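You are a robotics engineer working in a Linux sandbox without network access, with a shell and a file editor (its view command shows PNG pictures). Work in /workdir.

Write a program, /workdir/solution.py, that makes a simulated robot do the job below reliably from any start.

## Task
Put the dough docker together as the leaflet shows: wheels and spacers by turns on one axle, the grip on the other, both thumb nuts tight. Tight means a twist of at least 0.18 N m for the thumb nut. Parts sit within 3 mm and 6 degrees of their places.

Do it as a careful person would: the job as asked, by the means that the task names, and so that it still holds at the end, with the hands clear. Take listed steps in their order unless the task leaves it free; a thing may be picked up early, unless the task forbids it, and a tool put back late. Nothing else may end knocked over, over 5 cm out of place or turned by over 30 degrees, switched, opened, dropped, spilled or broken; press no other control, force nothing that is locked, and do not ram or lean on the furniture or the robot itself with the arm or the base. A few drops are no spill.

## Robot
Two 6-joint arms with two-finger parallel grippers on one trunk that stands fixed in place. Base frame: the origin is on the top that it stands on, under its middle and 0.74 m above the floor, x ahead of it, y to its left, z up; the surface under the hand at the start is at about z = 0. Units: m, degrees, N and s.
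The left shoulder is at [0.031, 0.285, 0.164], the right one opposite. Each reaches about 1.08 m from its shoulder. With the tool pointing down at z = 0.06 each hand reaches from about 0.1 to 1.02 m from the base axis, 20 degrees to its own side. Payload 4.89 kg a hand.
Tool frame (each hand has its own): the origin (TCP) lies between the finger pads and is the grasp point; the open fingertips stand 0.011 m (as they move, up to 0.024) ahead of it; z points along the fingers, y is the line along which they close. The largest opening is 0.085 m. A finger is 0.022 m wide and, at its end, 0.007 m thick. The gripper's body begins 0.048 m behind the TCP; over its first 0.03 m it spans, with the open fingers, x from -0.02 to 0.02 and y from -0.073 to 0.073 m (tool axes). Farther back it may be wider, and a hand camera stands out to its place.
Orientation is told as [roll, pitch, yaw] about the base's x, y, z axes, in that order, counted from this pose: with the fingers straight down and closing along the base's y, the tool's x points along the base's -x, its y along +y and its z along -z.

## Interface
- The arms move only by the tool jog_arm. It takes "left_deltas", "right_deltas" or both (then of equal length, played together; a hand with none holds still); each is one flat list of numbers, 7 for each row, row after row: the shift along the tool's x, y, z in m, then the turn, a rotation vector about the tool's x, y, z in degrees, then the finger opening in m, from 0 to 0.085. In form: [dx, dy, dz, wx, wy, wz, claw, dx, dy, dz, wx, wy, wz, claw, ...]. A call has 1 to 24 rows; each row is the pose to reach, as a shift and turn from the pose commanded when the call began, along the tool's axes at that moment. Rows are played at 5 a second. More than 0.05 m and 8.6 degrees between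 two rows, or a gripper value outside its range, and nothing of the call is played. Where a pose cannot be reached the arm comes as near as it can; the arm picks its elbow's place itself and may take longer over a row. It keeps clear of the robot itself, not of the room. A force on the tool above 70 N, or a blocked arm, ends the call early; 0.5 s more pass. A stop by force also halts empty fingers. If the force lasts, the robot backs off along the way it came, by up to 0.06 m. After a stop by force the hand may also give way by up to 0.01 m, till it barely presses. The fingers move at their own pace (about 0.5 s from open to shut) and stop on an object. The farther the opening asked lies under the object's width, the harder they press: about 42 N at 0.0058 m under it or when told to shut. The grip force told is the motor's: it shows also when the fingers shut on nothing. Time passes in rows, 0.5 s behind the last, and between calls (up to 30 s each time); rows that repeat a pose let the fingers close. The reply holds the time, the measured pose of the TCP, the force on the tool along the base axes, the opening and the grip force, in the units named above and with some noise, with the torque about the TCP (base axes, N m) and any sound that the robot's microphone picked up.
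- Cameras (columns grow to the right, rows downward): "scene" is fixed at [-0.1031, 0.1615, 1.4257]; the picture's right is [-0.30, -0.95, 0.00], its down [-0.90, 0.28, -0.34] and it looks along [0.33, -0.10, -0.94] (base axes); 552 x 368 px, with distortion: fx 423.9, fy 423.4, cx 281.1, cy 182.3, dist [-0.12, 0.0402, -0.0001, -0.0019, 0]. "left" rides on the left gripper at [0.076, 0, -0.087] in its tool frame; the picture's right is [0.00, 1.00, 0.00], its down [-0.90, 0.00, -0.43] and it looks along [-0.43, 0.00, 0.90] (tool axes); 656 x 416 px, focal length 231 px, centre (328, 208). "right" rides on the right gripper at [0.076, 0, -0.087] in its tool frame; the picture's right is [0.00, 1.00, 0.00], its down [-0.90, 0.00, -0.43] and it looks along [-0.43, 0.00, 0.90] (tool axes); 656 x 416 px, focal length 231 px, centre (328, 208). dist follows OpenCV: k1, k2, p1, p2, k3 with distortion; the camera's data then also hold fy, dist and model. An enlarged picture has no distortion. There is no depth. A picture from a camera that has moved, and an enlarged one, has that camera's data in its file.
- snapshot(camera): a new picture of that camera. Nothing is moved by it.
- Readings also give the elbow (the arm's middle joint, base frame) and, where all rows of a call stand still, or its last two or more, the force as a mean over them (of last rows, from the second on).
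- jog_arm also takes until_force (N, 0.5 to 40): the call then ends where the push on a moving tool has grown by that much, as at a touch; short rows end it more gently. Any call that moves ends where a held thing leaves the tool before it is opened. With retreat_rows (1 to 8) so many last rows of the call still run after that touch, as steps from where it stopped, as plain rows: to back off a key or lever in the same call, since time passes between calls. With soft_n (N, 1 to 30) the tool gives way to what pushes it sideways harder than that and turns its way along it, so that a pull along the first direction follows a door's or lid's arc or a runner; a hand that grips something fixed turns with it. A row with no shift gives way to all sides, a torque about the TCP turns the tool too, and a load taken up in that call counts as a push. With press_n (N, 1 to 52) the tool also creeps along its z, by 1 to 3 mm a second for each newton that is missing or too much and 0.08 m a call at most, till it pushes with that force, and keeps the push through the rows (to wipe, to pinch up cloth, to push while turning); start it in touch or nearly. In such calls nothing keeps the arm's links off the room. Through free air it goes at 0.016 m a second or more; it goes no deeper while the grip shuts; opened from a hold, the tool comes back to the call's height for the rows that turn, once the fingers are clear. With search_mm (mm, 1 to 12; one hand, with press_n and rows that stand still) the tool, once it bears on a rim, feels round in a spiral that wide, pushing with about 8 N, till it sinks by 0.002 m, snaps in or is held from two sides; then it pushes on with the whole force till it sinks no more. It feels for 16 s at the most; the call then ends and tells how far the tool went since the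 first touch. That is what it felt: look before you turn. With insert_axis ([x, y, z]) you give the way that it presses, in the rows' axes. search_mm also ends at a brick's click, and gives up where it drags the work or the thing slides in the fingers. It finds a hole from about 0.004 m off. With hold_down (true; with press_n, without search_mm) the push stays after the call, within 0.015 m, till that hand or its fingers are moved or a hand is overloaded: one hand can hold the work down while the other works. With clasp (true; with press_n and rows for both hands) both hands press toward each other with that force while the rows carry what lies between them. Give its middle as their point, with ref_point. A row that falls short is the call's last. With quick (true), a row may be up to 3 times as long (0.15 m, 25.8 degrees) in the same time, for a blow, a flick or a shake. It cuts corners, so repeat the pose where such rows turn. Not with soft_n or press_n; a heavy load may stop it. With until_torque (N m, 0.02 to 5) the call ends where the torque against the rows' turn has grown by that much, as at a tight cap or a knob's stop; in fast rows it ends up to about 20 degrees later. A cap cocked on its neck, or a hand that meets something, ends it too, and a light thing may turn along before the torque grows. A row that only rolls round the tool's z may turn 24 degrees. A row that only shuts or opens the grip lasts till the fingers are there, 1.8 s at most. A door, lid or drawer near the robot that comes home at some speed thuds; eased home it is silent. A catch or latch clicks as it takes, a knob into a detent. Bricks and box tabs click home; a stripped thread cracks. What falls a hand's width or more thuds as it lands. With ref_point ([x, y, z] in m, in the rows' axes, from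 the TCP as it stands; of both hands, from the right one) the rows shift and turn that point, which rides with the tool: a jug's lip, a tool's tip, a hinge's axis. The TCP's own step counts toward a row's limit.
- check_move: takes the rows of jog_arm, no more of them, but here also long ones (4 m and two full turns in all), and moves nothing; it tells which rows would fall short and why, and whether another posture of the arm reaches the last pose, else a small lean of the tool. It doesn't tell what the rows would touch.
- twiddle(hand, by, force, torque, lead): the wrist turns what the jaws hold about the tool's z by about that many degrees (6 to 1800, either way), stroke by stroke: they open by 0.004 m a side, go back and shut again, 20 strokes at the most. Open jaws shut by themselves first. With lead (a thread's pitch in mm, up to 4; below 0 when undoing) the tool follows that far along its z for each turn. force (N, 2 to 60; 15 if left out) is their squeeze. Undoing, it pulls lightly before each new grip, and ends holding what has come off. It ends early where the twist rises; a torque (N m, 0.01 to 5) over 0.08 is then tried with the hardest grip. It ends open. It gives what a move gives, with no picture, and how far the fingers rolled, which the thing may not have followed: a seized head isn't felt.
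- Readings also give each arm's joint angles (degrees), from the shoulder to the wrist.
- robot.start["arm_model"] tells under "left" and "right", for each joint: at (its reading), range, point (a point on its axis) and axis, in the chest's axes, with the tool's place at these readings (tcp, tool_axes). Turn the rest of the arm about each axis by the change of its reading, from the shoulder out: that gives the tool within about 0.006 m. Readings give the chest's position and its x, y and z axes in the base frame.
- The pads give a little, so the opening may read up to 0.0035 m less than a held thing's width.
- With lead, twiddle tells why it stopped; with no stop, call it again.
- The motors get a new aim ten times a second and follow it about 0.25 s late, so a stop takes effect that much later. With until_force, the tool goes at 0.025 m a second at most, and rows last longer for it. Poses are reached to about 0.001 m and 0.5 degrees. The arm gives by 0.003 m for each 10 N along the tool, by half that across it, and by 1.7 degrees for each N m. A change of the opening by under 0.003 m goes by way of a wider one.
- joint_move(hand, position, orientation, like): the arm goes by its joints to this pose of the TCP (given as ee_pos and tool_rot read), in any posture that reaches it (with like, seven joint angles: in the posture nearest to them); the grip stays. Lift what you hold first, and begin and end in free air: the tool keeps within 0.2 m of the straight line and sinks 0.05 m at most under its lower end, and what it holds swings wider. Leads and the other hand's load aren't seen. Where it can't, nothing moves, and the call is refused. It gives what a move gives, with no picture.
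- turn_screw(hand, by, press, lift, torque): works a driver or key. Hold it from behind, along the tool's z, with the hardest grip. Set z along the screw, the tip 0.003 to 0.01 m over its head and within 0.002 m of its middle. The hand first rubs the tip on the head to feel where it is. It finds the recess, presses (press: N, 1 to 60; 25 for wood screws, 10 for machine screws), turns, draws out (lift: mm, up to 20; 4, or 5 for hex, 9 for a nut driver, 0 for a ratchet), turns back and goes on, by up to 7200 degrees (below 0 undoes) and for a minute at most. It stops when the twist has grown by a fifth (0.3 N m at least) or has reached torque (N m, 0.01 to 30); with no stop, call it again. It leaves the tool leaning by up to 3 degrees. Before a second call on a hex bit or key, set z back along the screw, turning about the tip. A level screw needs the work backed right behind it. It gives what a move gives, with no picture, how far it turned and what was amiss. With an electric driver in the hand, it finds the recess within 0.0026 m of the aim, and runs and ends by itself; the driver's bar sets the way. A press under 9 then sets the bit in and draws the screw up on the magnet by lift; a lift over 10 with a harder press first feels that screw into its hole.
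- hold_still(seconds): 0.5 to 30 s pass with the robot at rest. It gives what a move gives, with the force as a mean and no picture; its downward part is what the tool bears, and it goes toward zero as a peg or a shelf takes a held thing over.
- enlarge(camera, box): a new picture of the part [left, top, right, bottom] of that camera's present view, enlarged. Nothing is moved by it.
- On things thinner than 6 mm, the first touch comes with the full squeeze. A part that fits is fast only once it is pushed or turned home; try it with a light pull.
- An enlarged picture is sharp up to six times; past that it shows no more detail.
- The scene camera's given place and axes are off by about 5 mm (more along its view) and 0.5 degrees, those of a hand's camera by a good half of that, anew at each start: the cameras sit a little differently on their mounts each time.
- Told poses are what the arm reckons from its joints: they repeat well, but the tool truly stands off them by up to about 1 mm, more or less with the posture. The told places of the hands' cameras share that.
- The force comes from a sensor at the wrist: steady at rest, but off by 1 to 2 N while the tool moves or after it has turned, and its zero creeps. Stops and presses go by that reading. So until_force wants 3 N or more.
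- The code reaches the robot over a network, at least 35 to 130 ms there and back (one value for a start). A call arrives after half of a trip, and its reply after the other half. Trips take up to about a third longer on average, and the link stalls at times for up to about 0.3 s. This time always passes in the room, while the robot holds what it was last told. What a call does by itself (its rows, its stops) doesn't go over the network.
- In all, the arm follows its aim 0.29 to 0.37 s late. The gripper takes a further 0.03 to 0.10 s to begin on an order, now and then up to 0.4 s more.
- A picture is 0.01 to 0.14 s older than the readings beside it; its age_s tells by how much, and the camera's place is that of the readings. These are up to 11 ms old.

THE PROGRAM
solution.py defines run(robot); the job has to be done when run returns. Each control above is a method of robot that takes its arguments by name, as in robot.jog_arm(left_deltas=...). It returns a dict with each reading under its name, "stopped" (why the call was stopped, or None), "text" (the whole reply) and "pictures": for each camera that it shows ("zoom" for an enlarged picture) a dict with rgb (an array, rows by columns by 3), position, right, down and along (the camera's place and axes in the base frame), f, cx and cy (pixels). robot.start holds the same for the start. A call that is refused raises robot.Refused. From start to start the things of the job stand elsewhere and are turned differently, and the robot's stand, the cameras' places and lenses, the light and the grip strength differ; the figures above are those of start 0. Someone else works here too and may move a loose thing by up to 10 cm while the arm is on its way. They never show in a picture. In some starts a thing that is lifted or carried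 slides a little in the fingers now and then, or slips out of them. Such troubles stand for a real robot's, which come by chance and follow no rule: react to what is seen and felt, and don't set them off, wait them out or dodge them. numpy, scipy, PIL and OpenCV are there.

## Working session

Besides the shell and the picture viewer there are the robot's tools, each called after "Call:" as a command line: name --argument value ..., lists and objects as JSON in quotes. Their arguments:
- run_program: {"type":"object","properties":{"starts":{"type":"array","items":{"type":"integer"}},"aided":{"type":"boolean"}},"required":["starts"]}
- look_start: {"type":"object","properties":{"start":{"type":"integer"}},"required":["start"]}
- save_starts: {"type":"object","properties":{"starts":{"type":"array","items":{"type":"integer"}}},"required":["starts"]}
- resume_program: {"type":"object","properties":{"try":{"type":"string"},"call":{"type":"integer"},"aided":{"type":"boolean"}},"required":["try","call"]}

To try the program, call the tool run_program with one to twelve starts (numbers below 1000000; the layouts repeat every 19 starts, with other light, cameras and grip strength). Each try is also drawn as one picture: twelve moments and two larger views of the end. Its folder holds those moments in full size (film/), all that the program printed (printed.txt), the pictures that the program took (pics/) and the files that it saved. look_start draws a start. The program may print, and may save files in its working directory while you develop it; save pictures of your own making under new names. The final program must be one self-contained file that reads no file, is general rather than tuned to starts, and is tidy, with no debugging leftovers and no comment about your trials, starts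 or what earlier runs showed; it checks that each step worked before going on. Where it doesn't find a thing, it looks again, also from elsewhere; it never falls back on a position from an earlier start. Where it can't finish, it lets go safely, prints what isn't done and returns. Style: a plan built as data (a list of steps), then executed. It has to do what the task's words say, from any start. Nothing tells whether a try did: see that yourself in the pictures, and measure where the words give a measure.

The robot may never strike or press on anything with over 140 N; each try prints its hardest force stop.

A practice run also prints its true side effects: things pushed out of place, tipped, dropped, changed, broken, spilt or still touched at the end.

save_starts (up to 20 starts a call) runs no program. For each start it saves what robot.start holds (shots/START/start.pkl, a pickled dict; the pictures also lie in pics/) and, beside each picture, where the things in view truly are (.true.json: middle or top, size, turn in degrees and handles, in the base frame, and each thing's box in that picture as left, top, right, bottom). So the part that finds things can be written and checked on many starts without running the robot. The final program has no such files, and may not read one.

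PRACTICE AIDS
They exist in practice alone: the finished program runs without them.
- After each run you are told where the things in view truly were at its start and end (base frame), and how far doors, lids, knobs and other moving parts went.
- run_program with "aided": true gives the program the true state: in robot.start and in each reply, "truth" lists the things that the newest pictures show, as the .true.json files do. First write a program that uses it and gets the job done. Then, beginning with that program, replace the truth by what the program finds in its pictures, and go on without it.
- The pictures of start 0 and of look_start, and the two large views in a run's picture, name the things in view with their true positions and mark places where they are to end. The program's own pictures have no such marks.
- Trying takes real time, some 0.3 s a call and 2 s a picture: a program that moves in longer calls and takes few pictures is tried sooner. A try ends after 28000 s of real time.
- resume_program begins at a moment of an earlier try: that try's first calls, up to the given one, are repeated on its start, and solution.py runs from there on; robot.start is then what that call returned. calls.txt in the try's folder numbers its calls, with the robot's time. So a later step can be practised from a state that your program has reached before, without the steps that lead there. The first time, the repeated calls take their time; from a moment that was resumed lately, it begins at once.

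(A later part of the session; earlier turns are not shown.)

```bash
cd /workdir && cat src/h_plan.py src/i_scene.py
```

```text
# ---------------------------------------------------------------- choosing poses and ways that are clear

FINGER_MARGIN, HAND_MARGIN, ARM_MARGIN, SELF_MARGIN = 0.0012, 0.005, 0.015, 0.02
AMPLE = 0.012  # more room than this is no better
APPROACH = 0.045
HOVER = STUD_TOP + 0.012  # the height of a part's underside before it is lowered
THREADED = SHOULDER - 0.012  # a part lowered to here can only slide on down its axle

# Poses of the left hand as x, y, z, yaw and lean; the right hand mirrors them.
SURVEY = [(0.40, 0.22, 0.30, 0, 0), (0.38, 0.20, 0.24, 55, 0), (0.38, 0.20, 0.24, -55, 0),
          (0.34, 0.14, 0.23, 0, -15), (0.28, 0.15, 0.27, 0, 22), (0.36, 0.32, 0.25, 0, 22)]
FURTHER = [(0.42, 0.48, 0.25, 0, 0), (0.30, 0.52, 0.25, 50, 0), (0.24, 0.24, 0.22, 30, 10), (0.22, 0.10, 0.22, -40, 10),
           (0.30, 0.04, 0.24, -90, 0), (0.40, 0.06, 0.26, -130, 0)]
PARKS = [(0.35, 0.47, 0.28, 0, 0), (0.44, 0.46, 0.30, 0, 0), (0.48, 0.42, 0.34, 0, 0), (0.40, 0.34, 0.36, 0, 0)]
WAYPOINTS = [(*place, yaw, 0) for place in ((0.3, 0.1, 0.25), (0.34, 0.26, 0.25), (0.4, 0.15, 0.32)) for yaw in (-120, 0, 100)]


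def pose_of(hand, x, y, z, yaw, lean):
    return Pose(np.array([x, y * SIDE[hand], z]), tool_down(yaw * SIDE[hand], lean))


@dataclass
class Hold:
    """How a part is taken."""
    height: float  # of the fingers on its axis
    depths: tuple  # how far their tips may pass that point
    opening: float  # on the way there
    rise: float = 12 * MM  # straight up, till it is free


HOLDS = {WHEEL: Hold(0, (6 * MM, 5 * MM, 4 * MM, 3 * MM), 72 * MM),
         SPACER: Hold(0, (8 * MM, 6 * MM, 4.5 * MM, 3 * MM), 35 * MM),
         GRIP: Hold(36 * MM, (10 * MM, 8 * MM, 6 * MM), 44 * MM, rise=32 * MM),
         NUT: Hold(3 * MM, (6 * MM, 4.5 * MM, 3 * MM, MM), 40 * MM),
         PLATE: Hold(0, (5.5 * MM, 3.5 * MM, 1.2 * MM), 54 * MM)}


def load_balls(held):
    """Balls in the tool's axes that fill a held part."""
    shape = held.shape
    if shape is PLATE:
        rows = [(x, y, 0, 0.004) for x in np.linspace(-0.064, 0.064, 9) for y in (-0.016, 0.016)]
    elif shape is GRIP:
        rows = [(0, 0, z, 0.0147) for z in np.linspace(-0.038, 0.038, 5)]
    else:
        rows = [(*((shape.width - shape.height) / 2 * way), shape.height / 2) for way in SPIKES]
    return placed(held.pose, np.array(rows))


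class Space:
    """The room that one arm has among solids, with the other arm at rest; slack cuts the hand's margins."""

    def __init__(self, hand, solids, other_joints, slack=0.0):
        self.hand, self.solids, self.other = hand, solids, whole_arm(OTHER[hand], other_joints)
        self.hand_margin, self.finger_margin = HAND_MARGIN - slack, FINGER_MARGIN - min(slack, MM)

    def finger_room(self, pose, openings):
        balls = placed(pose, np.vstack([finger_balls(opening) for opening in openings]))
        return gap_to_solids(balls, self.solids) - self.finger_margin

    def room(self, poses, opening, held=None):
        """The least clearance beyond the margins at any of the poses; below 0 if one is blocked or out of reach."""
        riding = [hand_balls(opening) + [0, 0, 0, self.hand_margin], finger_balls(opening) + [0, 0, 0, self.finger_margin]]
        riding = np.vstack(riding + ([load_balls(held)] if held else []))
        moving, least = [], 1.0
        for pose in poses:
            q = joints_for(self.hand, pose)
            if q is None:
                return -1.0
            (near, far), hand = arm_balls(self.hand, q), placed(pose, riding)
            moving += [near[3:], far + [0, 0, 0, ARM_MARGIN], hand]
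            least = min(least, gap_to_balls(np.vstack([far[-5:], hand]), near) - HAND_MARGIN,
                        gap_to_balls(np.vstack([near, far, hand]), self.other) - SELF_MARGIN)
        return min(least, gap_to_solids(np.vstack(moving), self.solids))

    def way(self, start, goal, opening, held=None):
        """Rows from one pose to another, direct if there is room, else by way of other poses; None if there is no way."""
        ends = [(end.p, self.room([end], opening, held) - MM) for end in (start, goal)]

        def clear(pose):
            wanted = [room + 0.2 * max(np.linalg.norm(pose.p - place) - 0.03, 0) for place, room in ends]
            return self.room([pose], opening, held) >= min(0.7 * AMPLE, *wanted)

        stops = [goal, *retreats(start), *retreats(goal), *(pose_of(self.hand, *spot) for spot in WAYPOINTS)]
        stops = dict(enumerate(stop for stop in stops if joints_for(self.hand, stop) is not None and clear(stop)))
        queue = [(0, 0, 0, start, [])] if ends[1][1] > -2 * MM else []
        queue += [(hop(self.hand, start, stop) + hop(self.hand, stop, goal), k, 0, start, []) for k, stop in stops.items() if queue and k]
        heapq.heapify(queue)
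        while queue:
            cost, k, _, last, path = heapq.heappop(queue)
            leg = k in stops and along_joints(self.hand, last, stops[k])
            if leg and all(clear(a.toward(b, share)) for a, b in zip([last] + leg, leg) for share in (1, 0.33, 0.67)):
                if k == 0:
                    return path + leg
                here = stops.pop(k)
                for n, stop in stops.items():
                    extra = hop(self.hand, here, stop) + hop(self.hand, stop, goal) - hop(self.hand, here, goal)
                    heapq.heappush(queue, (cost + extra + 0.3, n, k, here, path + leg + leg[-1:]))
        return None


def retreats(pose):
    """Poses above and behind a pose of the tool."""
    behind = backed_off(pose, 0.05)
    return [behind] + [Pose(at_height(p, z), pose.R) for p in (pose.p, behind.p) for z in (0.12, 0.18, 0.26) if z > p[2] + 0.02]


def hop(hand, start, end):
    return effort(hand, joints_for(hand, start, 10), end)


def effort(hand, joints, pose):
    """About how many seconds it takes to get to a pose, or None if it is out of reach."""
    q = joints_for(hand, pose)
    if q is None:
        return None
    start = forward(hand, joints)
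    folded = max(q[2] - 150, 0) / 5  # the elbow is near its end
    return max(np.linalg.norm(pose.p - start.p) / 0.2, np.abs(q - joints).max() / 40, start.gap(pose)[1] / 40) + folded


def cramp(room):
    """The cost of having little room."""
    return 6 * (1 - min(room, AMPLE) / AMPLE) ** 2


def cheapest(options, surcharge):
    """Yield options (cost, choice) by their whole cost; surcharge gives an extra cost and a result, or None."""
    waiting = []
    for cost, choice in sorted((option for option in options if option[0] is not None), key=lambda option: option[0]) + [(np.inf, None)]:
        while waiting and waiting[0][0] <= cost:
            yield heapq.heappop(waiting)[::2]
        priced = surcharge(choice) if choice else None
        if priced:
            heapq.heappush(waiting, (cost + priced[0], id(choice), priced[1]))


def backed_off(tool, distance):
    return tool.shifted(-distance * tool.R[:, 2])


def underside(tool, held):
    """The height of the lowest point of the fingers and of what they hold."""
    return min([tool.p[2] - 0.017] + ([(placed(tool, load_balls(held)) @ [0, 0, 1, -1]).min()] if held else []))


def lookouts(space, joints, target, points, opening, held=None, unlike=()):
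    """Poses above all parts from which the camera sees the points round a target, and not from the sides in unlike."""
    options = []
    for yaw, lean, distance in itertools.product(range(-180, 180, 15), (0, -25, 25, 50), (0.085, 0.13, 0.18, 0.23)):
        for x, y in ((0.076, 0), (0.076, 0.05), (0.076, -0.05), (0.0, 0), (0.13, 0)):
            R = tool_down(yaw, lean)
            pose = Pose(target - R @ [x, y, distance], R)
            sight = pose.out(CAMERA_MOUNT.p) - target
            if underside(pose, held) > STUD_TOP + 0.005 and all(angle(sight, side) > 24 for side in unlike):
                seconds = effort(space.hand, joints, pose)
                options.append((seconds and seconds + 22 * distance + angle(sight, UP) / 12 + abs(lean) / 25, pose))

    def surcharge(pose):
        room = space.room([pose], opening, held)
        if room < AMPLE:
            return None
        camera = pose @ CAMERA_MOUNT
        local = camera.into(points)
        screens = finger_boxes(pose, opening) + space.solids + (Thing(held.shape, pose @ held.pose).solids() if held else [])
        lost = hidden(points, camera.p, screens) | np.any(np.abs(local[:, :2]) > local[:, 2:] * [1.3, 0.85], axis=1)
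        return 12 * lost.mean(), pose

    return (pose for _, pose in cheapest(options, surcharge))


@dataclass
class Grasp:
    tool: Pose
    opening: float  # of the fingers on their way there
    held: Thing  # the part in the tool's axes
    lift: list  # the shifts of the tool that take it away


def finger_places(space, tool, shape, slide):
    """Places near a pose of the tool where the fingers have room round a part: cost, pose and opening, the best first."""
    hold = HOLDS[shape]
    places = [(500 * (hold.depths[0] - depth) + 150 * abs(aside) + 200 * (hold.opening - opening), depth, aside, opening)
              for depth in hold.depths for aside in {0, slide, -slide} for opening in (hold.opening, shape.width + 8 * MM)]
    for cost, depth, aside, opening in sorted(places):
        pose = Pose(tool.out([aside, 0, depth - fingertip(shape.width)]), tool.R)
        if space.finger_room(pose, (shape.width, opening)) >= 0:
            yield cost, pose, opening


def lifts(space, tool, shape):
    """Clear ways out with a part: straight up at first, then up, back or away from the arm's foot."""
    outward = unit(at_height(tool.p - ARM_BASE[space.hand], 0))
    for way in (UP, -tool.R[:, 2], unit(outward + UP), unit(outward + 0.3 * UP)):
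        lift = [HOLDS[shape].rise * UP + distance * way for distance in (0, 0.015, 0.04, 0.07)]
        if space.room([tool.shifted(shift) for shift in lift], shape.width) >= 0:
            yield lift


def grasps(space, joints, thing, bonus):
    """Ways to take a part, the cheapest first; bonus prices a grasp for what follows, or rules it out."""
    shape, options = thing.shape, []
    for part, lean in itertools.product(ways_up(thing), range(-180, 180, 15) if shape is NUT else range(-90, 91, 15)):
        by_one_spike = shape is WHEEL and abs(lean) > 15  # a leaning pad is too short for two
        spins = (0, 180) if shape is PLATE else np.arange(0, 360, shape.period or 15) + (0 if by_one_spike else 15)
        for spin in spins:
            tool = part @ Pose(HOLDS[shape].height * UP, tool_down(spin, lean))
            seconds = effort(space.hand, joints, tool) if angle(tool.R[:, 2], -UP) < 62 else None
            slide = 6 * MM if by_one_spike or shape in (SPACER, NUT) else 0
            options.append((seconds and 0.4 * seconds + abs(lean) / 7 + (lean < 0), (part, tool, slide)))

    def surcharge(choice):
        part, tool, slide = choice
        if space.room([backed_off(tool, 0.03)], shape.width) < -0.01:
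            return None
        for cost, pose, opening in itertools.islice(finger_places(space, tool, shape, slide), 2):
            own = gap_to_solids(placed(pose, hand_balls(shape.width)), thing.solids())
            if min(own, space.room([backed_off(pose, back) for back in np.linspace(0, APPROACH, 5)], opening)) >= 0:
                grasp = Grasp(pose, opening, Thing(shape, pose.inverse() @ part), next(lifts(space, pose, shape), None))
                extra = grasp.lift and bonus(grasp)
                if extra is not None:
                    return cost + extra + cramp(2 * space.room([backed_off(pose, 0.006).shifted(0.006 * UP)], opening)), grasp
        return None

    return cheapest(options, surcharge)


def ways_up(thing):
    """The poses of a part with z at an end that may go on top; a round part gets its y level."""
    pose = thing.pose
    if not thing.shape.period and angle(thing.axis, UP) % 180 > 1:
        level = unit(np.cross(UP, thing.axis))
        pose = Pose(pose.p, np.column_stack([np.cross(level, thing.axis), level, thing.axis]))
    if thing.shape is NUT:
        return [pose]
    return [end for end in (pose, pose @ Pose(np.zeros(3), turn([1, 0, 0], 180))) if end.R[2, 2] > -0.3]


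def tool_for(held, place, bottom):
    """The pose of the tool that has the held part upright over a place, its underside at a height."""
    return Pose(at_height(place.p, bottom + held.shape.height / 2), place.R) @ held.pose.inverse()


def settings(space, joints, held, place, seat):
    """Ways to lower a held part on its place: the cost, the place turned to suit, and how low its underside can be taken."""
    shape = held.shape
    turned = [Pose(place.p, turn(UP, spin) @ place.R) for spin in ((0,) if shape is PLATE else range(0, 360, 15))]
    options = [(effort(space.hand, joints, tool_for(held, place, HOVER)), place) for place in turned]
    opening = shape.width + 0.01

    def surcharge(place):
        lowest = HOVER
        for bottom in np.linspace(STUD_TOP, seat, 2 + int((STUD_TOP - seat) / 0.005)):
            tool = tool_for(held, place, bottom)
            if space.room([tool, backed_off(tool, APPROACH / 2), backed_off(tool, APPROACH)], opening) < 0:
                break
            lowest = bottom
        room = space.room([tool_for(held, place, HOVER)], shape.width)
        if lowest > max(seat + MM, THREADED) or room < 0:
            return None
        return cramp(room) + 30 * (lowest - seat), (place, lowest)

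    return cheapest(options, surcharge)


def longest_roll(space, point):
    """The first and the last yaw of the longest clear turn of the upright tool at a point, in the sense that tightens."""
    best, run = [], []
    for yaw in range(360, -360, -8):
        pose = Pose(point, tool_down(yaw))
        run = run + [yaw] if space.room([pose, backed_off(pose, APPROACH)], HOLDS[NUT].opening) >= 0 else []
        best = max(best, run, key=len)
    return (best[0], best[-1]) if best else (0, 0)


@dataclass
class Teamwork:
    """One hand turns a nut between two yaws, while the other holds a part on the other axle from the side."""
    hand: str
    first_yaw: float
    last_yaw: float
    hold: Pose


def teamworks(spaces, joints, point, post, shape):
    """Ways to turn a nut with the tool at a point while the frame is held at a part on a post, the cheapest first."""
    options = []
    for hand, yaw, lean, height in itertools.product(HANDS, range(0, 360, 10), (-75, -60, -45, 45, 60, 75), (0.042, 0.071, 0.1)):
        hold = backed_off(Pose(at_height(post, height), tool_down(yaw, lean)), fingertip(shape.width) - 10 * MM)
        seconds = effort(OTHER[hand], joints[OTHER[hand]], hold)
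        askew = angle(at_height(hold.R[:, 2], 0), at_height(point - post, 0))
        options.append((seconds and 0.3 * seconds + (askew / 45) ** 2 + 20 * height + (lean < 0), (hand, hold)))

    def surcharge(choice):
        hand, hold = choice
        space = spaces[OTHER[hand]]
        room = space.room([backed_off(hold, back) for back in np.linspace(0, APPROACH, 4)], HOLDS[shape].opening)
        if room < 0 or space.finger_room(hold, [shape.width + 5 * MM]) < 0:
            return None
        first_yaw, last_yaw = longest_roll(Space(hand, spaces[hand].solids, joints_for(OTHER[hand], hold)), point)
        sweep = first_yaw - last_yaw
        return (cramp(3 * room) + 2000 / sweep - 2000 / 360, Teamwork(hand, first_yaw, last_yaw, hold)) if sweep >= 64 else None

    return (team for _, team in cheapest(options, surcharge))


def free_spots(solids, shape):
    """A few points near the middle where a part can lie on flat, free ground."""
    patch = np.vstack([np.zeros(3), *(share * (shape.size + 0.022) * np.array(SPIKES) for share in (0.5, 1))])
    spots = []
    for spot in sorted(grid(0.02, 0.12, 0.2, 0) + [0.3, 0, 0], key=lambda spot: np.hypot(spot[0] - 0.3, spot[1])):
        for ground in (0, BOARD_TOP):
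            gaps = np.min([solid.distance(at_height(spot, ground + 0.004) + patch) for solid in solids], axis=0)
            if np.all(np.abs(gaps - 0.004) < MM) and gap_to_solids(np.array([[*spot[:2], 0.12, 0.08]]), solids) > 0:
                spots.append(at_height(spot, ground))
    return spots[:9:3]


def layings(space, joints, grasp, spots):
    """Poses of the tool that lay the held part down on one of the spots, as nearly upright as may be."""
    shape, options = grasp.held.shape, []
    for spot, yaw, pivot in itertools.product(spots, range(0, 360, 30), range(-120, 121, 30)):
        R = turn(UP, yaw) @ grasp.tool.R @ turn([0, 1, 0], pivot)
        tilt = angle(R @ grasp.held.axis, UP)
        rest = shape.height / 2 * abs(np.cos(np.radians(tilt))) + shape.width / 2 * np.sin(np.radians(tilt))
        tool = Pose(spot + (rest + 2 * MM) * UP - R @ grasp.held.pose.p, R)
        if angle(R[:, 2], -UP) < 62 and (pivot == 0 or shape is not PLATE) and (tilt < 100 or shape is not NUT):
            seconds = effort(space.hand, joints, tool)
            options.append((seconds and 0.4 * seconds + (tilt if shape is NUT else min(tilt, 180 - tilt)) / 10, tool))

    def surcharge(tool):
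        for fall in (0, 3 * MM):
            pose = tool.shifted(fall * UP)
            if space.room([pose, backed_off(pose, APPROACH), pose.shifted(0.05 * UP)], shape.width + 0.01) >= 0:
                return 500 * fall, pose
        return None

    return cheapest(options, surcharge)


# ---------------------------------------------------------------- what is known of the table

PLACES = {**AXLES, "axles": np.zeros(3)}
RAILS = np.array([-15 * MM, 85 * MM, 0])  # where the side plate lies on its board
PITCH, THREAD = MM, 6 * MM  # a nut takes the thread this far above its seat
ENOUGH = 70  # a picture with fewer samples of a large thing's edges tells nothing sure


class Lost(Setback):
    """A thing is not where it was last seen."""


@dataclass(frozen=True)
class Step:
    action: str
    part: Shape
    axle: str
    seat: float  # the height of the part's underside after the step

    def __str__(self):
        return f"{self.action.replace('_', ' ')}: {self.part.name}, {self.axle}, {self.seat / MM:.0f} mm up"

    @property
    def low(self):
        """How far down the part's underside is brought in the hand, at the most."""
        return self.seat + (THREAD - 2 * MM if self.part is NUT else 0)

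    @property
    def caught(self):
        """A part whose underside stays above this height is caught on top of its axle."""
        return max(self.low, THREADED) + 4.5 * MM

    def seated(self, excess=0.0, spin=0.0):
        """The part at its place, or so far above it, in the frame's axes."""
        return Thing(self.part, upright(PLACES[self.axle] + (self.seat + excess + self.part.height / 2) * UP, spin))


def assembled(parts):
    """The frame with parts on it as one shape. A wheel may turn, so its spikes only count as hiding things."""
    if not parts:
        return FRAME
    rims, tubes, solids = list(FRAME.rims), list(FRAME.tubes), list(FRAME.solids)
    for part in parts:
        spiked = part.shape is WHEEL
        rims += [edge + np.outer([1, 0, 0, 0], part.pose.p) for edge in part.shape.rims[:-1 if spiked else None]]
        tubes += [] if spiked else [bar + np.r_[part.pose.p, np.zeros(5)] for bar in part.shape.tubes]
        solids += part.solids()
    return replace(FRAME, name="docker", rims=rims, tubes=tubes, solids=solids)


def surroundings(thing, margin=0.008):
    """Points all round a thing."""
    return thing.pose.p + (thing.shape.size + margin) * np.vstack([SPIKES, UP, -UP])


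class Scene:
    """Where the things were last seen."""

    def __init__(self, backdrop_solids):
        self.furniture = CAMERA_POST + backdrop_solids
        self.boards, self.loose, self.doubtful = [], [], []
        self.docker = None
        self.fitted = {}  # for each step begun, its part on the frame, in the frame's axes

    def solids(self, *but):
        things = [thing for thing in (*self.boards, self.docker, *self.loose) if thing and thing not in but]
        return [TABLE, *self.furniture, *(solid for thing in things for solid in thing.solids())]

    def place(self, step):
        return self.docker.pose @ upright(PLACES[step.axle])

    def note(self, step, part):
        """Note how a step's part sits on the frame; None if it does not."""
        self.fitted = {key: value for key, value in {**self.fitted, step: part}.items() if value}
        self.docker.shape = assembled(self.fitted.values())

    def excess(self, step):
        """How far a step's part is above its seat."""
        return self.fitted[step].pose.p[2] - step.seated().pose.p[2]

    def take_stock(self, views, wanted):
        """Find the docker and the wanted numbers of loose parts anew; returns whether all were surely found."""
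        chart, solids, ground = Chart(views, self.furniture + ARM_FEET), list(self.furniture), [TABLE]
        docker = assembled(self.fitted.values())
        found, sure, self.doubtful = {}, True, []
        for shape, count in {BOARD: 2, docker: 1, **wanted}.items():
            matches = chart.find(shape, count, solids, ground) if count else []
            found[shape] = [thing for thing, _ in matches]
            self.doubtful += [thing for thing, score in matches if score < SURE]
            sure &= sum(score >= SURE for _, score in matches) == count
            (ground if shape is BOARD else solids).extend(solid for thing in found[shape] for solid in thing.solids())
        rails = [board.pose.out(RAILS) for board in self.boards if board.shape is PEG_BOARD] + [plate.pose.p for plate in found[PLATE]]
        self.boards = with_rails(found[BOARD], rails[0]) if rails and found[BOARD] else found[BOARD]
        self.docker = next(iter(found[docker]), self.docker)
        self.loose = [part for shape in wanted for part in found[shape]]
        return sure

    def track(self, views, covers=(), ends=(0,)):
        """Measure the docker's pose anew; returns whether the newest picture shows enough of it for that."""
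        solids = self.solids(self.docker) + list(covers)
        if len(views[-1].outline(self.docker, solids)[0]) < ENOUGH:
            return False
        found, _ = locate(self.docker, views, solids, 0.006, ends)
        if match(found, views[-1:], solids) < LIKELY:
            raise Lost("the frame is not where it was")
        self.docker.pose = found.pose
        return True

    def check_tall(self, view):
        """Make sure that the things that a hand could run into still stand where they did, as far as they are in sight."""
        for thing in [self.docker] + [part for part in self.loose if part.shape is GRIP]:
            solids = self.solids(thing)
            if len(view.outline(thing, solids)[0]) >= ENOUGH and match(settle(thing, [view], solids), [view], solids) < GONE:
                raise Lost(f"the {thing.shape.name} has been moved")


def with_rails(boards, place):
    """The boards, with the rails and the peg on the one where the rails come nearest to a place."""
    board, pose = min(((board, board.pose @ upright([0, 0, 0], end)) for board in boards for end in (0, 180)),
                      key=lambda option: np.linalg.norm(option[1].out(RAILS) - place))
    return [Thing(PEG_BOARD, pose) if other is board else other for other in boards]
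```

```bash
cd /workdir && cat src/x_dev.py; cat lg.py; ls runs/024_start122; grep -n "" runs/024_start122/log.txt | tail -60
```

```text
# ======== development only
import pickle, time, traceback, base64, zlib, sys
np.set_printoptions(suppress=True, linewidth=200, precision=1)
DEV = dict(calls=0, log=[], states={}, robot=None, truth=[], clock=0.0)
SHAPES = dict(wheel=WHEEL, spacer=SPACER, nut=NUT, grip=GRIP, plate=PLATE, frame=FRAME, board=BOARD, peg=PEG_BOARD)
TRUE_NAMES = {'wheel': 'spiked wheel', 'spacer': 'spacer', 'nut': 'thumb nut', 'grip': 'wooden grip', 'side plate': 'side plate', 'frame': 'docker frame', 'docker': 'docker frame'}
import builtins
def say(*a):
    with open('log.txt', 'a') as f: builtins.print(f"[{DEV['calls']} {DEV['clock']:.0f}s]", *a, file=f)
def told(*a):
    say('>>>', *a)
    if sys.exc_info()[0] and not issubclass(sys.exc_info()[0], Setback): builtins.print(traceback.format_exc())
    if not str(a[0]).startswith('done'): builtins.print(DEV['calls'], *a)
class Counted:
    def __init__(s, r): s.r = r; s.start = r.start; s.Refused = r.Refused
    def __getattr__(s, k):
        f = getattr(s.r, k)
        def g(**kw):
            DEV['calls'] += 1
            out = f(**kw); DEV['clock'] = out.get('clock', DEV['clock'])
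            if out.get('truth'): DEV['truth'] = out['truth']
            for key in out:
                if 'sound' in key or 'hear' in key or 'microph' in key: say('SOUND', key, out[key])
            if k == 'check_move' and any('fall short' in key and val for key, val in out.items()): say('CHECK', out['text'][:600])
            if out.get('stopped') and 'until_force' not in kw and 'until_torque' not in kw: say('STOP', out['stopped'][:150])
            return out
        return g
def plain(x):
    if isinstance(x, Pose): return ('Pose', x.p, x.R)
    if isinstance(x, Thing): return ('Thing', plain(x.shape), plain(x.pose))
    if isinstance(x, Shape): return ('Shape', next((k for k, v in SHAPES.items() if v is x), 'docker'))
    if isinstance(x, Box): return ('Box', plain(x.pose), x.low, x.high)
    if isinstance(x, Cylinder): return ('Cylinder', plain(x.pose), x.radius, x.low, x.high)
    if isinstance(x, View): return ('View', getattr(x, 'call', None), x.focus, x.centre, plain(x.tool), plain(x.mount), x.opening, plain(x.screens))
    if isinstance(x, (list, tuple)): return ('list', [plain(v) for v in x])
    if isinstance(x, dict): return ('dict', [(plain(k), plain(v)) for k, v in x.items()])
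    return ('raw', x)
def unplain(x, pics=None):
    k = x[0]; u = lambda v: unplain(v, pics)
    if k == 'Pose': return Pose(x[1], x[2])
    if k == 'Thing': return Thing(u(x[1]), u(x[2]))
    if k == 'Shape': return SHAPES.get(x[1], FRAME)
    if k == 'Box': return Box(u(x[1]), x[2], x[3])
    if k == 'Cylinder': return Cylinder(u(x[1]), *x[2:])
    if k == 'View':
        v = View(dict(rgb=pics(x[1]), f=x[2], cx=x[3][0] + .5, cy=x[3][1] + .5), u(x[4]), u(x[5]), x[6]); v.screens = u(x[7]); v.call = x[1]; return v
    if k == 'list': return [u(v) for v in x[1]]
    if k == 'dict': return {(tuple(u(a)) if a[0] == 'list' else u(a)): u(b) for a, b in x[1]}
    return x[1]
def off_truth(thing):
    T = [t for t in DEV['truth'] if t['name'] == TRUE_NAMES.get(thing.shape.name)]
    if not T: return ''
    p = thing.pose.p + (0.0625 * UP if thing.shape.stands else 0)
    t = min(T, key=lambda t: np.linalg.norm(p - t['centre']))
    return f"err {(p - t['centre']) * 1000} ttilt {t['tilt']}"
def tell(thing): return f"{thing.shape.name} {thing.pose.p * 1000} tilt {angle(thing.axis, UP):.0f} yaw {bearing(thing.pose.R[:, 0]):.1f}"
def record(kind, **kw):
    job = DEV.get('job')
    DEV['log'].append(dict(kind=kind, call=DEV['calls'], truth=DEV['truth'], fitted=plain(list(job.scene.fitted.values()) if job and job.scene else []), **{k: plain(v) for k, v in kw.items()}))
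def hook(owner, name, after):
    f = owner[name] if isinstance(owner, dict) else getattr(owner, name)
    def g(*a, **k):
        out = f(*a, **k); after(out, *a, **k); return out
    if isinstance(owner, dict): owner[name] = g
    else: setattr(owner, name, g)
def h_view(v, *a, **k):
    v.call = DEV['calls']
def h_stock(sure, scene, views, wanted):
    record('stock', views=views, things=[*scene.boards, *([scene.docker] if scene.docker else []), *scene.loose], furniture=scene.furniture)
    say('stock', sure, ' '.join(f"{t.shape.name[:2]}({t.pose.p[0]*1000:.0f},{t.pose.p[1]*1000:.0f},{t.pose.p[2]*1000:.0f})" for t in [scene.docker, *scene.loose] if t))
def h_inspect(views, job, hand, part):
    solids = job.scene.solids(part); record('inspect', views=views, thing=part, solids=solids)
    say('inspect', hand, tell(part), f'm {match(part, views, solids):.2f}', off_truth(part))
def h_docker(ok, scene, views, covers=(), ends=()):
    d = scene.docker; solids = scene.solids(d) + list(covers); record('docker', views=views, thing=d, solids=solids)
    say('docker', len(views), d.pose.p * 1000, f'yaw {bearing(d.pose.R[:, 0]):.1f} n {len(views[-1].outline(d, solids)[0])} m {match(d, views[-1:], solids):.2f}', off_truth(d))
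def h_hand(out, held, view):
    record('hand', views=[view.at_hand()], thing=out[0], before=held, solids=[])
    say('in hand', 'shift', (out[0].pose.p - held.pose.p) * 1000, 'turn', Rot.from_matrix(out[0].pose.R @ held.pose.R.T).as_rotvec(degrees=True), f'm {out[1]:.2f}')
def h_axle(out, part, views, solids):
    record('axle', views=views, thing=out[0], before=part, solids=solids)
    say('on axle', (out[0].pose.p - part.pose.p) * 1000, f'tilt {angle(out[0].axis, UP):.1f} m {out[1]:.2f}')
def h_take(hand, job, step):
    say('took', hand, f'lean {angle(job.held[hand].axis, -UP):.0f} from vertical {angle(job.taken.tool.R[:, 2], -UP):.0f} opening {job.arms.opening(hand)*1000:.1f} grip {job.arms.read(hand, "grasp_force")}')
def h_feel(touch, arms, hand, goal, *a):
    job = DEV['job']; held = job.held[hand]
    if held:
        P = arms.pose(hand) @ held.pose
        say(f'felt down to {(P.p[2] - held.shape.height / 2)*1000:.1f} short', (arms.pose(hand).p - goal.p) * 1000, 'F', arms.read(hand, 'ft_force'), 'touch' if touch else '')
    elif touch: say('felt something', (arms.pose(hand).p - goal.p) * 1000, 'F', arms.read(hand, 'ft_force'))
def h_search(_, arms, hand):
    held = DEV['job'].held[hand]; P = arms.pose(hand) @ held.pose
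    say(f'SEARCH to {(P.p[2] - held.shape.height / 2)*1000:.1f}', P.p * 1000, 'F', arms.read(hand, 'ft_force'), {k: v for k, v in arms.readings.items() if not k.startswith(('left_', 'right_', 'chest', 'text', 'pictures', 'truth'))})
def h_team(team, job, step, brace):
    h = OTHER[team.hand]; say('team', team.hand, team.first_yaw, team.last_yaw, 'hold', team.hold.p * 1000, f'v {angle(team.hold.R[:, 2], -UP):.0f} open {job.arms.opening(h)*1000:.1f} F', job.arms.read(h, 'ft_force'))
def snapshot_state(job):
    s = job.scene
    return dict(furniture=plain(s.furniture), boards=plain(s.boards), loose=plain(s.loose), docker=plain(s.docker.pose), fitted=plain({job.plan.index(k): v for k, v in s.fitted.items()}), mount=plain(job.arms.mount), claw=dict(job.arms.claw))
RESUME = None
def install():
    globals()['print'] = told
    hook(Arms, 'view', h_view); hook(Scene, 'take_stock', h_stock); hook(Job, 'inspect', h_inspect); hook(Scene, 'track', h_docker)
    hook(globals(), 'locate_in_hand', h_hand); hook(globals(), 'locate_on_axle', h_axle); hook(Job, 'take', h_take); hook(Arms, 'feel', h_feel); hook(Arms, 'search', h_search); hook(Job, 'hold_frame', h_team)
    def h_init(_, job, robot, plan):
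        DEV['job'] = job
        if RESUME:
            st = pickle.loads(zlib.decompress(base64.b64decode(RESUME))); s = job.scene = Scene([]); DEV['calls'] += st['call']
            s.furniture, s.boards, s.loose, s.fitted = (unplain(st[k]) for k in ('furniture', 'boards', 'loose', 'fitted'))
            s.fitted = {plan[k]: v for k, v in s.fitted.items()}; s.docker = Thing(assembled(s.fitted.values()), unplain(st['docker']))
            job.arms.mount = unplain(st['mount']); job.arms.claw = st['claw']; job.stale = False
            job.arms.robot.start = dict(pictures={h: dict(rgb=np.zeros((416, 656, 3)), f=st['focus'][h]) for h in HANDS})
        DEV['done'] = DEV['first'] = st['done'] if RESUME else 0
    hook(Job, '__init__', h_init)
    def h_step(ok, job, step):
        if ok:
            DEV['done'] += 1
            DEV['states'][DEV['done']] = dict(snapshot_state(job), call=DEV['calls'], done=DEV['done'], focus={h: job.arms.robot.start['pictures'][h]['f'] for h in HANDS})
    hook(globals(), 'carry_out', h_step)
    inner = carry_out
    def limited(job, step):
        k = job.plan.index(step)
        if k < DEV['first']: return True
        if STEPS and k >= DEV['first'] + STEPS: raise SystemExit
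        return inner(job, step)
    globals()['carry_out'] = limited
    def h_roll(stop, arms, hand, degrees, **k):
        if True:
            P = arms.pose(hand); say(f"roll {degrees:.0f}", 'other F', arms.read(OTHER[hand], 'ft_force'), P.p * 1000, f'yaw {bearing(-P.R[:, 0]):.1f} F', arms.read(hand, 'ft_force'), 'T', (arms.read(hand, 'ft_torque') * 100).round(), f'open {arms.opening(hand)*1000:.1f}', 'STOP' if stop else '',
              [(t['name'][:2], t['centre'], t['yaw']) for t in DEV['truth'] if t['name'] == 'docker frame' or (t['name'] == 'thumb nut' and np.linalg.norm(P.p - t['centre']) < .04)] or '')
    hook(Arms, 'roll', h_roll)
    def h_wring(ok, job, hand, sweep, zero):
        say('WRUNG', ok, f'{job.arms.twist(hand) - zero:.2f}')
    hook(Job, 'wring', h_wring)
STEPS = None
final_run = run
def run(robot):
    install(); t = time.time()
    try: final_run(Counted(robot))
    except SystemExit: pass
    except Exception: told(traceback.format_exc())
    told(f'end after {DEV.get("done")} steps; sim {DEV["clock"]:.0f} cpu {time.process_time():.0f} real {time.time() - t:.0f} mem {__import__("resource").getrusage(0).ru_maxrss // 1024}')
    pickle.dump(dict(log=DEV['log'], states=DEV['states']), open('dev.pkl', 'wb'))
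from dv import *
def picture(run):
    calls=[int(l.split()[0]) for l in open(run+'/calls.txt') if 'snapshot' in l or 'enlarge' in l]
    files=sorted((f for f in glob.glob(run+'/pics/*.png') if '/000_' not in f),key=lambda f:int(f.split('/')[-1].split('_')[0]))
    table=dict(zip(calls[::-1],files[::-1]))
    def get(call): return cv2.imread(table[call])[:,:,::-1].copy()
    get.table=table
    return get
def entries(run): return pickle.load(open(run+'/dev.pkl','rb'))['log']
def opened(run,e):
    pics=picture(run); o={k:(unplain(v,pics) if isinstance(v,tuple) else v) for k,v in e.items()}
    if e['kind']=='docker': o['thing'].shape=assembled(o['fitted'])
    return o
def rawview(run,call,like):
    pic=json.load(open(glob.glob(f'{run}/pics/{call:03d}_*.json')[0])); return pic
def tile(v,things,solids,text,w=490):
    im=draw(v,things,solids,scale=w/v.rgb.shape[1],text=text); return cv2.resize(im,(w,int(w*416/656)))
if __name__=='__main__':
    ims=[]
    for a in sys.argv[1:]:
        run,calls=a.split(':'); run=glob.glob('runs/'+run.replace('_','_start'))[0]; L=entries(run)
        for c in eval('['+calls+']'):
            E=[e for e in L if e['call']==c]
            if not E: im=cv2.resize(picture(run)(c)[:,:,::-1],(490,310),interpolation=cv2.INTER_AREA); cv2.putText(im,f'{run[-2:]} {c} raw',(3,14),0,.45,(0,255,255)); ims.append(im)
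            for e in E:
                o=opened(run,e); v=o['views'][-1]
                ims.append(tile(v,[o['thing']],o['solids'],f"{run[-2:]} {c} {e['kind']} n{len(v.outline(o['thing'],o['solids'])[0])} m{match(o['thing'],[v],o['solids']):.2f}"))
    sheet(ims,3)
def view_at(run,call,like):
    f=picture(run).table[call]; pic=json.load(open(f[:-3]+'json')); pic['rgb']=cv2.imread(f)[:,:,::-1].copy()
    j0=json.load(open(picture(run).table[like.call][:-3]+'json')); off=like.tool.p-(Pose(np.array(j0['position']),cam_axes(j0))@CAMERA_MOUNT.inverse()).p
    return View(pic,(Pose(np.array(pic['position']),cam_axes(pic))@CAMERA_MOUNT.inverse()).shifted(off),like.mount,like.opening)
class FakeArms:
    def __init__(s,poses): s.p=dict(poses); s.claw={h:WIDE for h in HANDS}; s.moves=[]
    def joints(s,h): return joints_for(h,s.p[h],10)
    def pose(s,h): return s.p[h]
    def reaches(s,h,poses): return True
    def follow(s,h,path): s.p[h]=path[-1]; s.moves.append((h,path))
def job_at(run,k,poses={}):
    st=pickle.load(open(run+'/dev.pkl','rb'))['states'][k]; job=Job.__new__(Job); job.plan=plan=build_plan(); s=job.scene=Scene([])
    s.furniture,s.boards,s.loose,s.fitted=(unplain(st[k]) for k in ('furniture','boards','loose','fitted'))
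    s.fitted={plan[k]:v for k,v in s.fitted.items()}; s.docker=Thing(assembled(s.fitted.values()),unplain(st['docker']))
    job.arms=FakeArms({h:poses.get(h) or pose_of(h,*PARKS[0]) for h in HANDS}); job.held=dict.fromkeys(HANDS); job.tried=[]; job.slack=0
    return job
def tool_at(run,call):
    pic=json.load(open(picture(run).table[call][:-3]+'json')); return Pose(np.array(pic['position']),cam_axes(pic))@CAMERA_MOUNT.inverse()
calls.txt
dev.pkl
film
film.png
log.txt
pics
printed.txt
solution.py
39:[178 280s] >>> done, slide on: wheel, wheel axle, 34 mm up
40:[187 294s] inspect right spacer [ 168.7 -271.7    6.6] tilt 0 yaw 0.1 m 0.97 err [-0.3  0.3 -0.4] ttilt 0
41:[195 306s] took right lean 30 from vertical 30 opening 21.6 grip 37.8
42:[198 310s] docker 1 [307.5 -37.9   1.2] yaw 0.1 n 238 m 0.73 err [-0.5  1.1  0.7] ttilt 0
43:[201 312s] in hand shift [ 1.  -0.4 -1.5] turn [-0.5 -1.3 -0.3] m 0.98
44:[202 312s] docker 2 [307.5 -37.9   1.2] yaw 0.1 n 26 m 0.41 err [-0.5  1.1  0.7] ttilt 0
45:[206 322s] felt down to 51.7 short [ 0.3 -0.   2.7] F [-0.2 -0.2  0.6] touch
46:[211 327s] docker 1 [307.9 -37.9   0.6] yaw 0.1 n 225 m 0.73 err [-0.1  1.1  0.1] ttilt 0
47:[211 327s] on axle [ 0.   0.3 -0.7] tilt 0.5 m 0.83
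48:[211 327s] >>> done, slide on: spacer, wheel axle, 50 mm up
49:[220 338s] inspect left wheel [304.7 337.3   8.9] tilt 0 yaw -5.3 m 0.86 err [-0.3  0.3  0.9] ttilt 0
50:[228 350s] took left lean 15 from vertical 15 opening 57.2 grip 37.5
51:[231 354s] docker 1 [307.7 -38.2   0.2] yaw -0.1 n 287 m 0.74 err [-0.3  0.8 -0.3] ttilt 0
52:[234 357s] in hand shift [-0.5  0.2  0.8] turn [-0.1 -0.3  0.3] m 0.81
53:[235 357s] docker 2 [307.7 -38.2   0.2] yaw -0.1 n 34 m 0.48 err [-0.3  0.8 -0.3] ttilt 0
54:[239 366s] felt down to 62.6 short [0.3 0.1 0.6] F [-0.2 -0.1  0.8] 
55:[242 368s] docker 1 [308.1 -38.3   0.2] yaw -0.0 n 74 m 0.70 err [ 0.1  0.7 -0.3] ttilt 0
56:[242 368s] on axle [-0.1  0.1 -0.9] tilt 0.1 m 0.60
57:[242 368s] >>> done, slide on: wheel, wheel axle, 63 mm up
58:[251 382s] inspect right spacer [268.1 -93.   11.4] tilt 91 yaw -12.0 m 0.91 err [-0.9  1.   1.4] ttilt 90
59:[259 394s] took right lean 60 from vertical 35 opening 21.2 grip 37.8
60:[262 398s] docker 1 [307.8 -38.1   0.9] yaw -0.0 n 239 m 0.74 err [-0.2  0.9  0.4] ttilt 0
61:[265 402s] in hand shift [ 0.2 -0.  -0.7] turn [ 0.  -0.5  0. ] m 0.95
62:[266 402s] docker 2 [307.9 -38.    0.5] yaw -0.2 n 75 m 0.56 err [-0.1  1.   0. ] ttilt 0
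63:[270 411s] felt down to 91.4 short [ 0.1 -0.4 -0.4] F [-0.1 -0.1  0. ] 
64:[275 416s] docker 1 [308.2 -37.8   0.6] yaw -0.1 n 117 m 0.68 err [0.2 1.2 0.1] ttilt 0
65:[275 416s] on axle [ 0.3  0.  -0.3] tilt 0.8 m 0.81
66:[275 416s] >>> done, slide on: spacer, wheel axle, 79 mm up
67:[284 428s] inspect left wheel [220.  147.4  14.6] tilt 21 yaw 21.4 m 0.88 err [-0.   0.4  0.6] ttilt 159
68:[292 438s] took left lean 0 from vertical 21 opening 57.2 grip 37.7
69:[295 442s] docker 1 [307.8 -38.3  -0.1] yaw -0.0 n 295 m 0.85 err [-0.2  0.7 -0.6] ttilt 0
70:[298 444s] in hand shift [ 0.  -0.3 -0.1] turn [-0.  -0.   0.1] m 0.75
71:[299 444s] docker 2 [307.9 -38.3  -0.3] yaw -0.0 n 129 m 0.71 err [-0.1  0.7 -0.8] ttilt 0
72:[303 453s] felt down to 91.8 short [-0.5 -0.4  0.8] F [ 0.  -0.1  0.3] 
73:[306 456s] docker 1 [307.8 -38.6   0.5] yaw 0.1 n 90 m 0.72 err [-0.2  0.4  0. ] ttilt 0
74:[306 456s] on axle [-0.2  0.1 -0.9] tilt 0.6 m 0.66
75:[306 456s] >>> done, slide on: wheel, wheel axle, 92 mm up
76:[315 467s] inspect right grip [ 359.8 -271.7   64.2] tilt 0 yaw -3.0 m 0.87 err [-0.2  0.3  0.2] ttilt 0
77:[323 478s] took right lean 0 from vertical 0 opening 28.4 grip 37.8
78:[326 481s] docker 1 [307.7 -38.    0.2] yaw 0.0 n 215 m 0.66 err [-0.3  1.  -0.3] ttilt 0
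79:[329 483s] in hand shift [-0.1 -0.   0.1] turn [ 0.1 -0.4 -0. ] m 0.28
80:[332 488s] >>> slide on: grip, grip axle, 5 mm up: the right hand did not arrive: it fell short
81:[336 493s] >>> slide on: grip, grip axle, 5 mm up: the frame is not where it was
82:[376 532s] stock False do(308,-38,0) si(446,-203,27) nu(332,-172,19) nu(360,-127,22)
83:[416 596s] stock False do(308,-38,0) si(446,-203,27) nu(332,-172,20) nu(359,-127,22)
84:[419 627s] >>> slide on: grip, grip axle, 5 mm up: the frame is not where it was
85:[459 670s] stock False do(308,-38,0) si(446,-203,26) nu(332,-172,20) nu(359,-127,23)
86:[499 737s] stock False do(308,-38,0) si(446,-203,28) nu(332,-172,20) nu(368,-131,24)
87:[502 768s] >>> slide on: grip, grip axle, 5 mm up: the frame is not where it was
88:[542 810s] stock False do(308,-38,0) si(446,-203,27) nu(332,-172,20) nu(357,-127,25)
89:[582 879s] stock False do(308,-38,0) si(446,-203,27) nu(332,-172,20) nu(362,-126,23)
90:[585 911s] >>> slide on: grip, grip axle, 5 mm up: the frame is not where it was
91:[625 951s] stock False do(308,-38,0) si(446,-203,27) nu(332,-172,20) nu(360,-127,22)
92:[658 1008s] STOP stopped in row 8 (right hand): the held thing left the tool; the commanded pose is now the measured one
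93:[658 1008s] >>> slide on: grip, grip axle, 5 mm up: the right hand did not arrive: stopped in row 8 (right hand): the held thing left the tool; the commanded pose is now the measured one
94:[660 1011s] >>> NOT done, slide on: grip, grip axle, 5 mm up
95:[660 1011s] >>> NOT done, slide on: side plate, axles, 109 mm up
96:[660 1011s] >>> NOT done, screw on: nut, wheel axle, 114 mm up
97:[660 1011s] >>> NOT done, screw on: nut, grip axle, 114 mm up
98:[660 1011s] >>> end after 7 steps; sim 1011 cpu 400 real 1809 mem 581
```

```bash
cd /workdir && sed -n 316,340p runs/024_start122/calls.txt | cut -c1-420; python3 lg.py 024_122:326,329,330,336; ls runs/024_start122/film
```

```text
316 468.3 s check_move
317 470.1 s jog_arm
318 470.1 s enlarge
319 471.4 s jog_arm
320 473.3 s jog_arm
321 474.4 s jog_arm
322 475.6 s jog_arm
323 477.9 s jog_arm
324 478.8 s check_move
325 481.1 s jog_arm
326 481.2 s enlarge
327 482.0 s check_move
328 483.2 s jog_arm
329 483.3 s enlarge
330 483.6 s check_move
331 486.0 s jog_arm
332 487.9 s jog_arm
333 489.8 s jog_arm
334 491.0 s check_move
335 493.3 s jog_arm
336 493.4 s enlarge
337 493.9 s check_move
338 497.8 s jog_arm
339 497.9 s check_move
340 500.5 s jog_arm
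00_0s.png
01_55s.png
02_86s.png
03_140s.png
04_176s.png
05_226s.png
06_295s.png
07_371s.png
08_457s.png
09_591s.png
10_807s.png
11_1011s.pngTraceback (most recent call last):
  File "/workdir/lg.py", line 24, in <module>
    if not E: im=cv2.resize(picture(run)(c)[:,:,::-1],(490,310),interpolation=cv2.INTER_AREA); cv2.putText(im,f'{run[-2:]} {c} raw',(3,14),0,.45,(0,255,255)); ims.append(im)
                            ~~~~~~~~~~~~^^^
  File "/workdir/lg.py", line 6, in get
    def get(call): return cv2.imread(table[call])[:,:,::-1].copy()
                                     ~~~~~^^^^^^
KeyError: 330
```

```bash
cd /workdir && python3 lg.py 024_122:314,315,318,326,329,336; cat runs/024_start122/printed.txt | head -30
```

```text
38 slide on: wheel, wheel axle, 5 mm up: the left hand did not arrive: stopped in row 10 (left hand): the held thing left the tool; the commanded pose is now the measured one
332 slide on: grip, grip axle, 5 mm up: the right hand did not arrive: it fell short
336 slide on: grip, grip axle, 5 mm up: the frame is not where it was
419 slide on: grip, grip axle, 5 mm up: the frame is not where it was
502 slide on: grip, grip axle, 5 mm up: the frame is not where it was
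585 slide on: grip, grip axle, 5 mm up: the frame is not where it was
658 slide on: grip, grip axle, 5 mm up: the right hand did not arrive: stopped in row 8 (right hand): the held thing left the tool; the commanded pose is now the measured one
660 NOT done, slide on: grip, grip axle, 5 mm up
660 NOT done, slide on: side plate, axles, 109 mm up
660 NOT done, screw on: nut, wheel axle, 114 mm up
660 NOT done, screw on: nut, grip axle, 114 mm up
660 end after 7 steps; sim 1011 cpu 400 real 1809 mem 581Traceback (most recent call last):
  File "/workdir/lg.py", line 24, in <module>
    if not E: im=cv2.resize(picture(run)(c)[:,:,::-1],(490,310),interpolation=cv2.INTER_AREA); cv2.putText(im,f'{run[-2:]} {c} raw',(3,14),0,.45,(0,255,255)); ims.append(im)
                            ~~~~~~~~~~~~^^^
  File "/workdir/lg.py", line 6, in get
    def get(call): return cv2.imread(table[call])[:,:,::-1].copy()
                                     ~~~~~^^^^^^
KeyError: 314
```

View /workdir/tmp/m1.png

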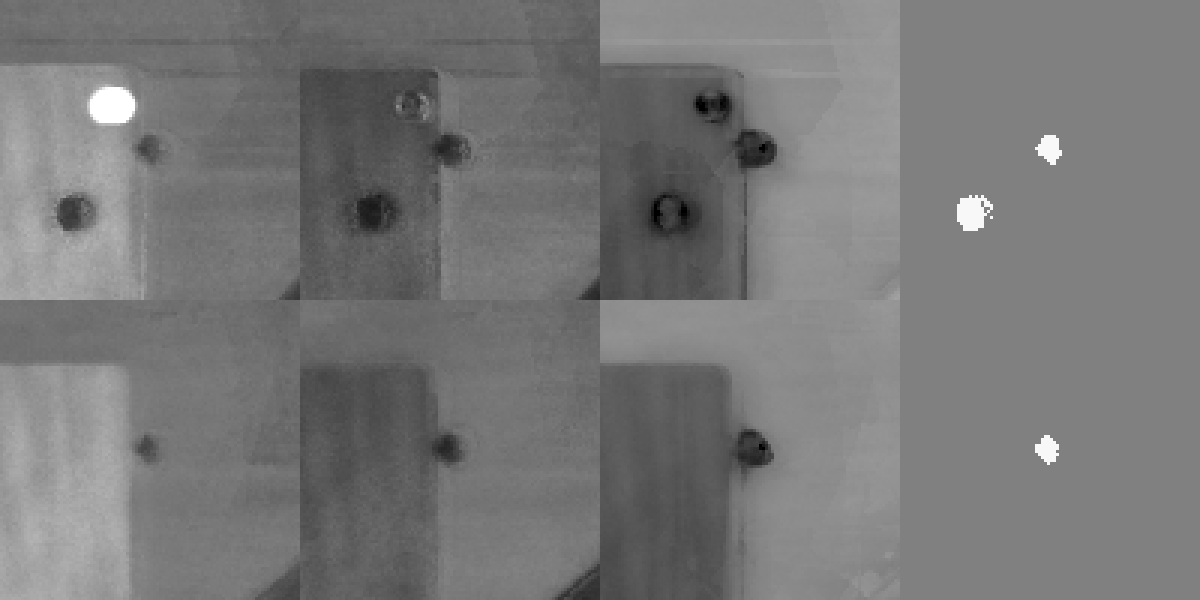

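```bash
cd /workdir && python3 lg.py 024_122:315,318,326,329,336,341 || sed -n 340,345p runs/024_start122/calls.txt
```

```text
(no output)
```

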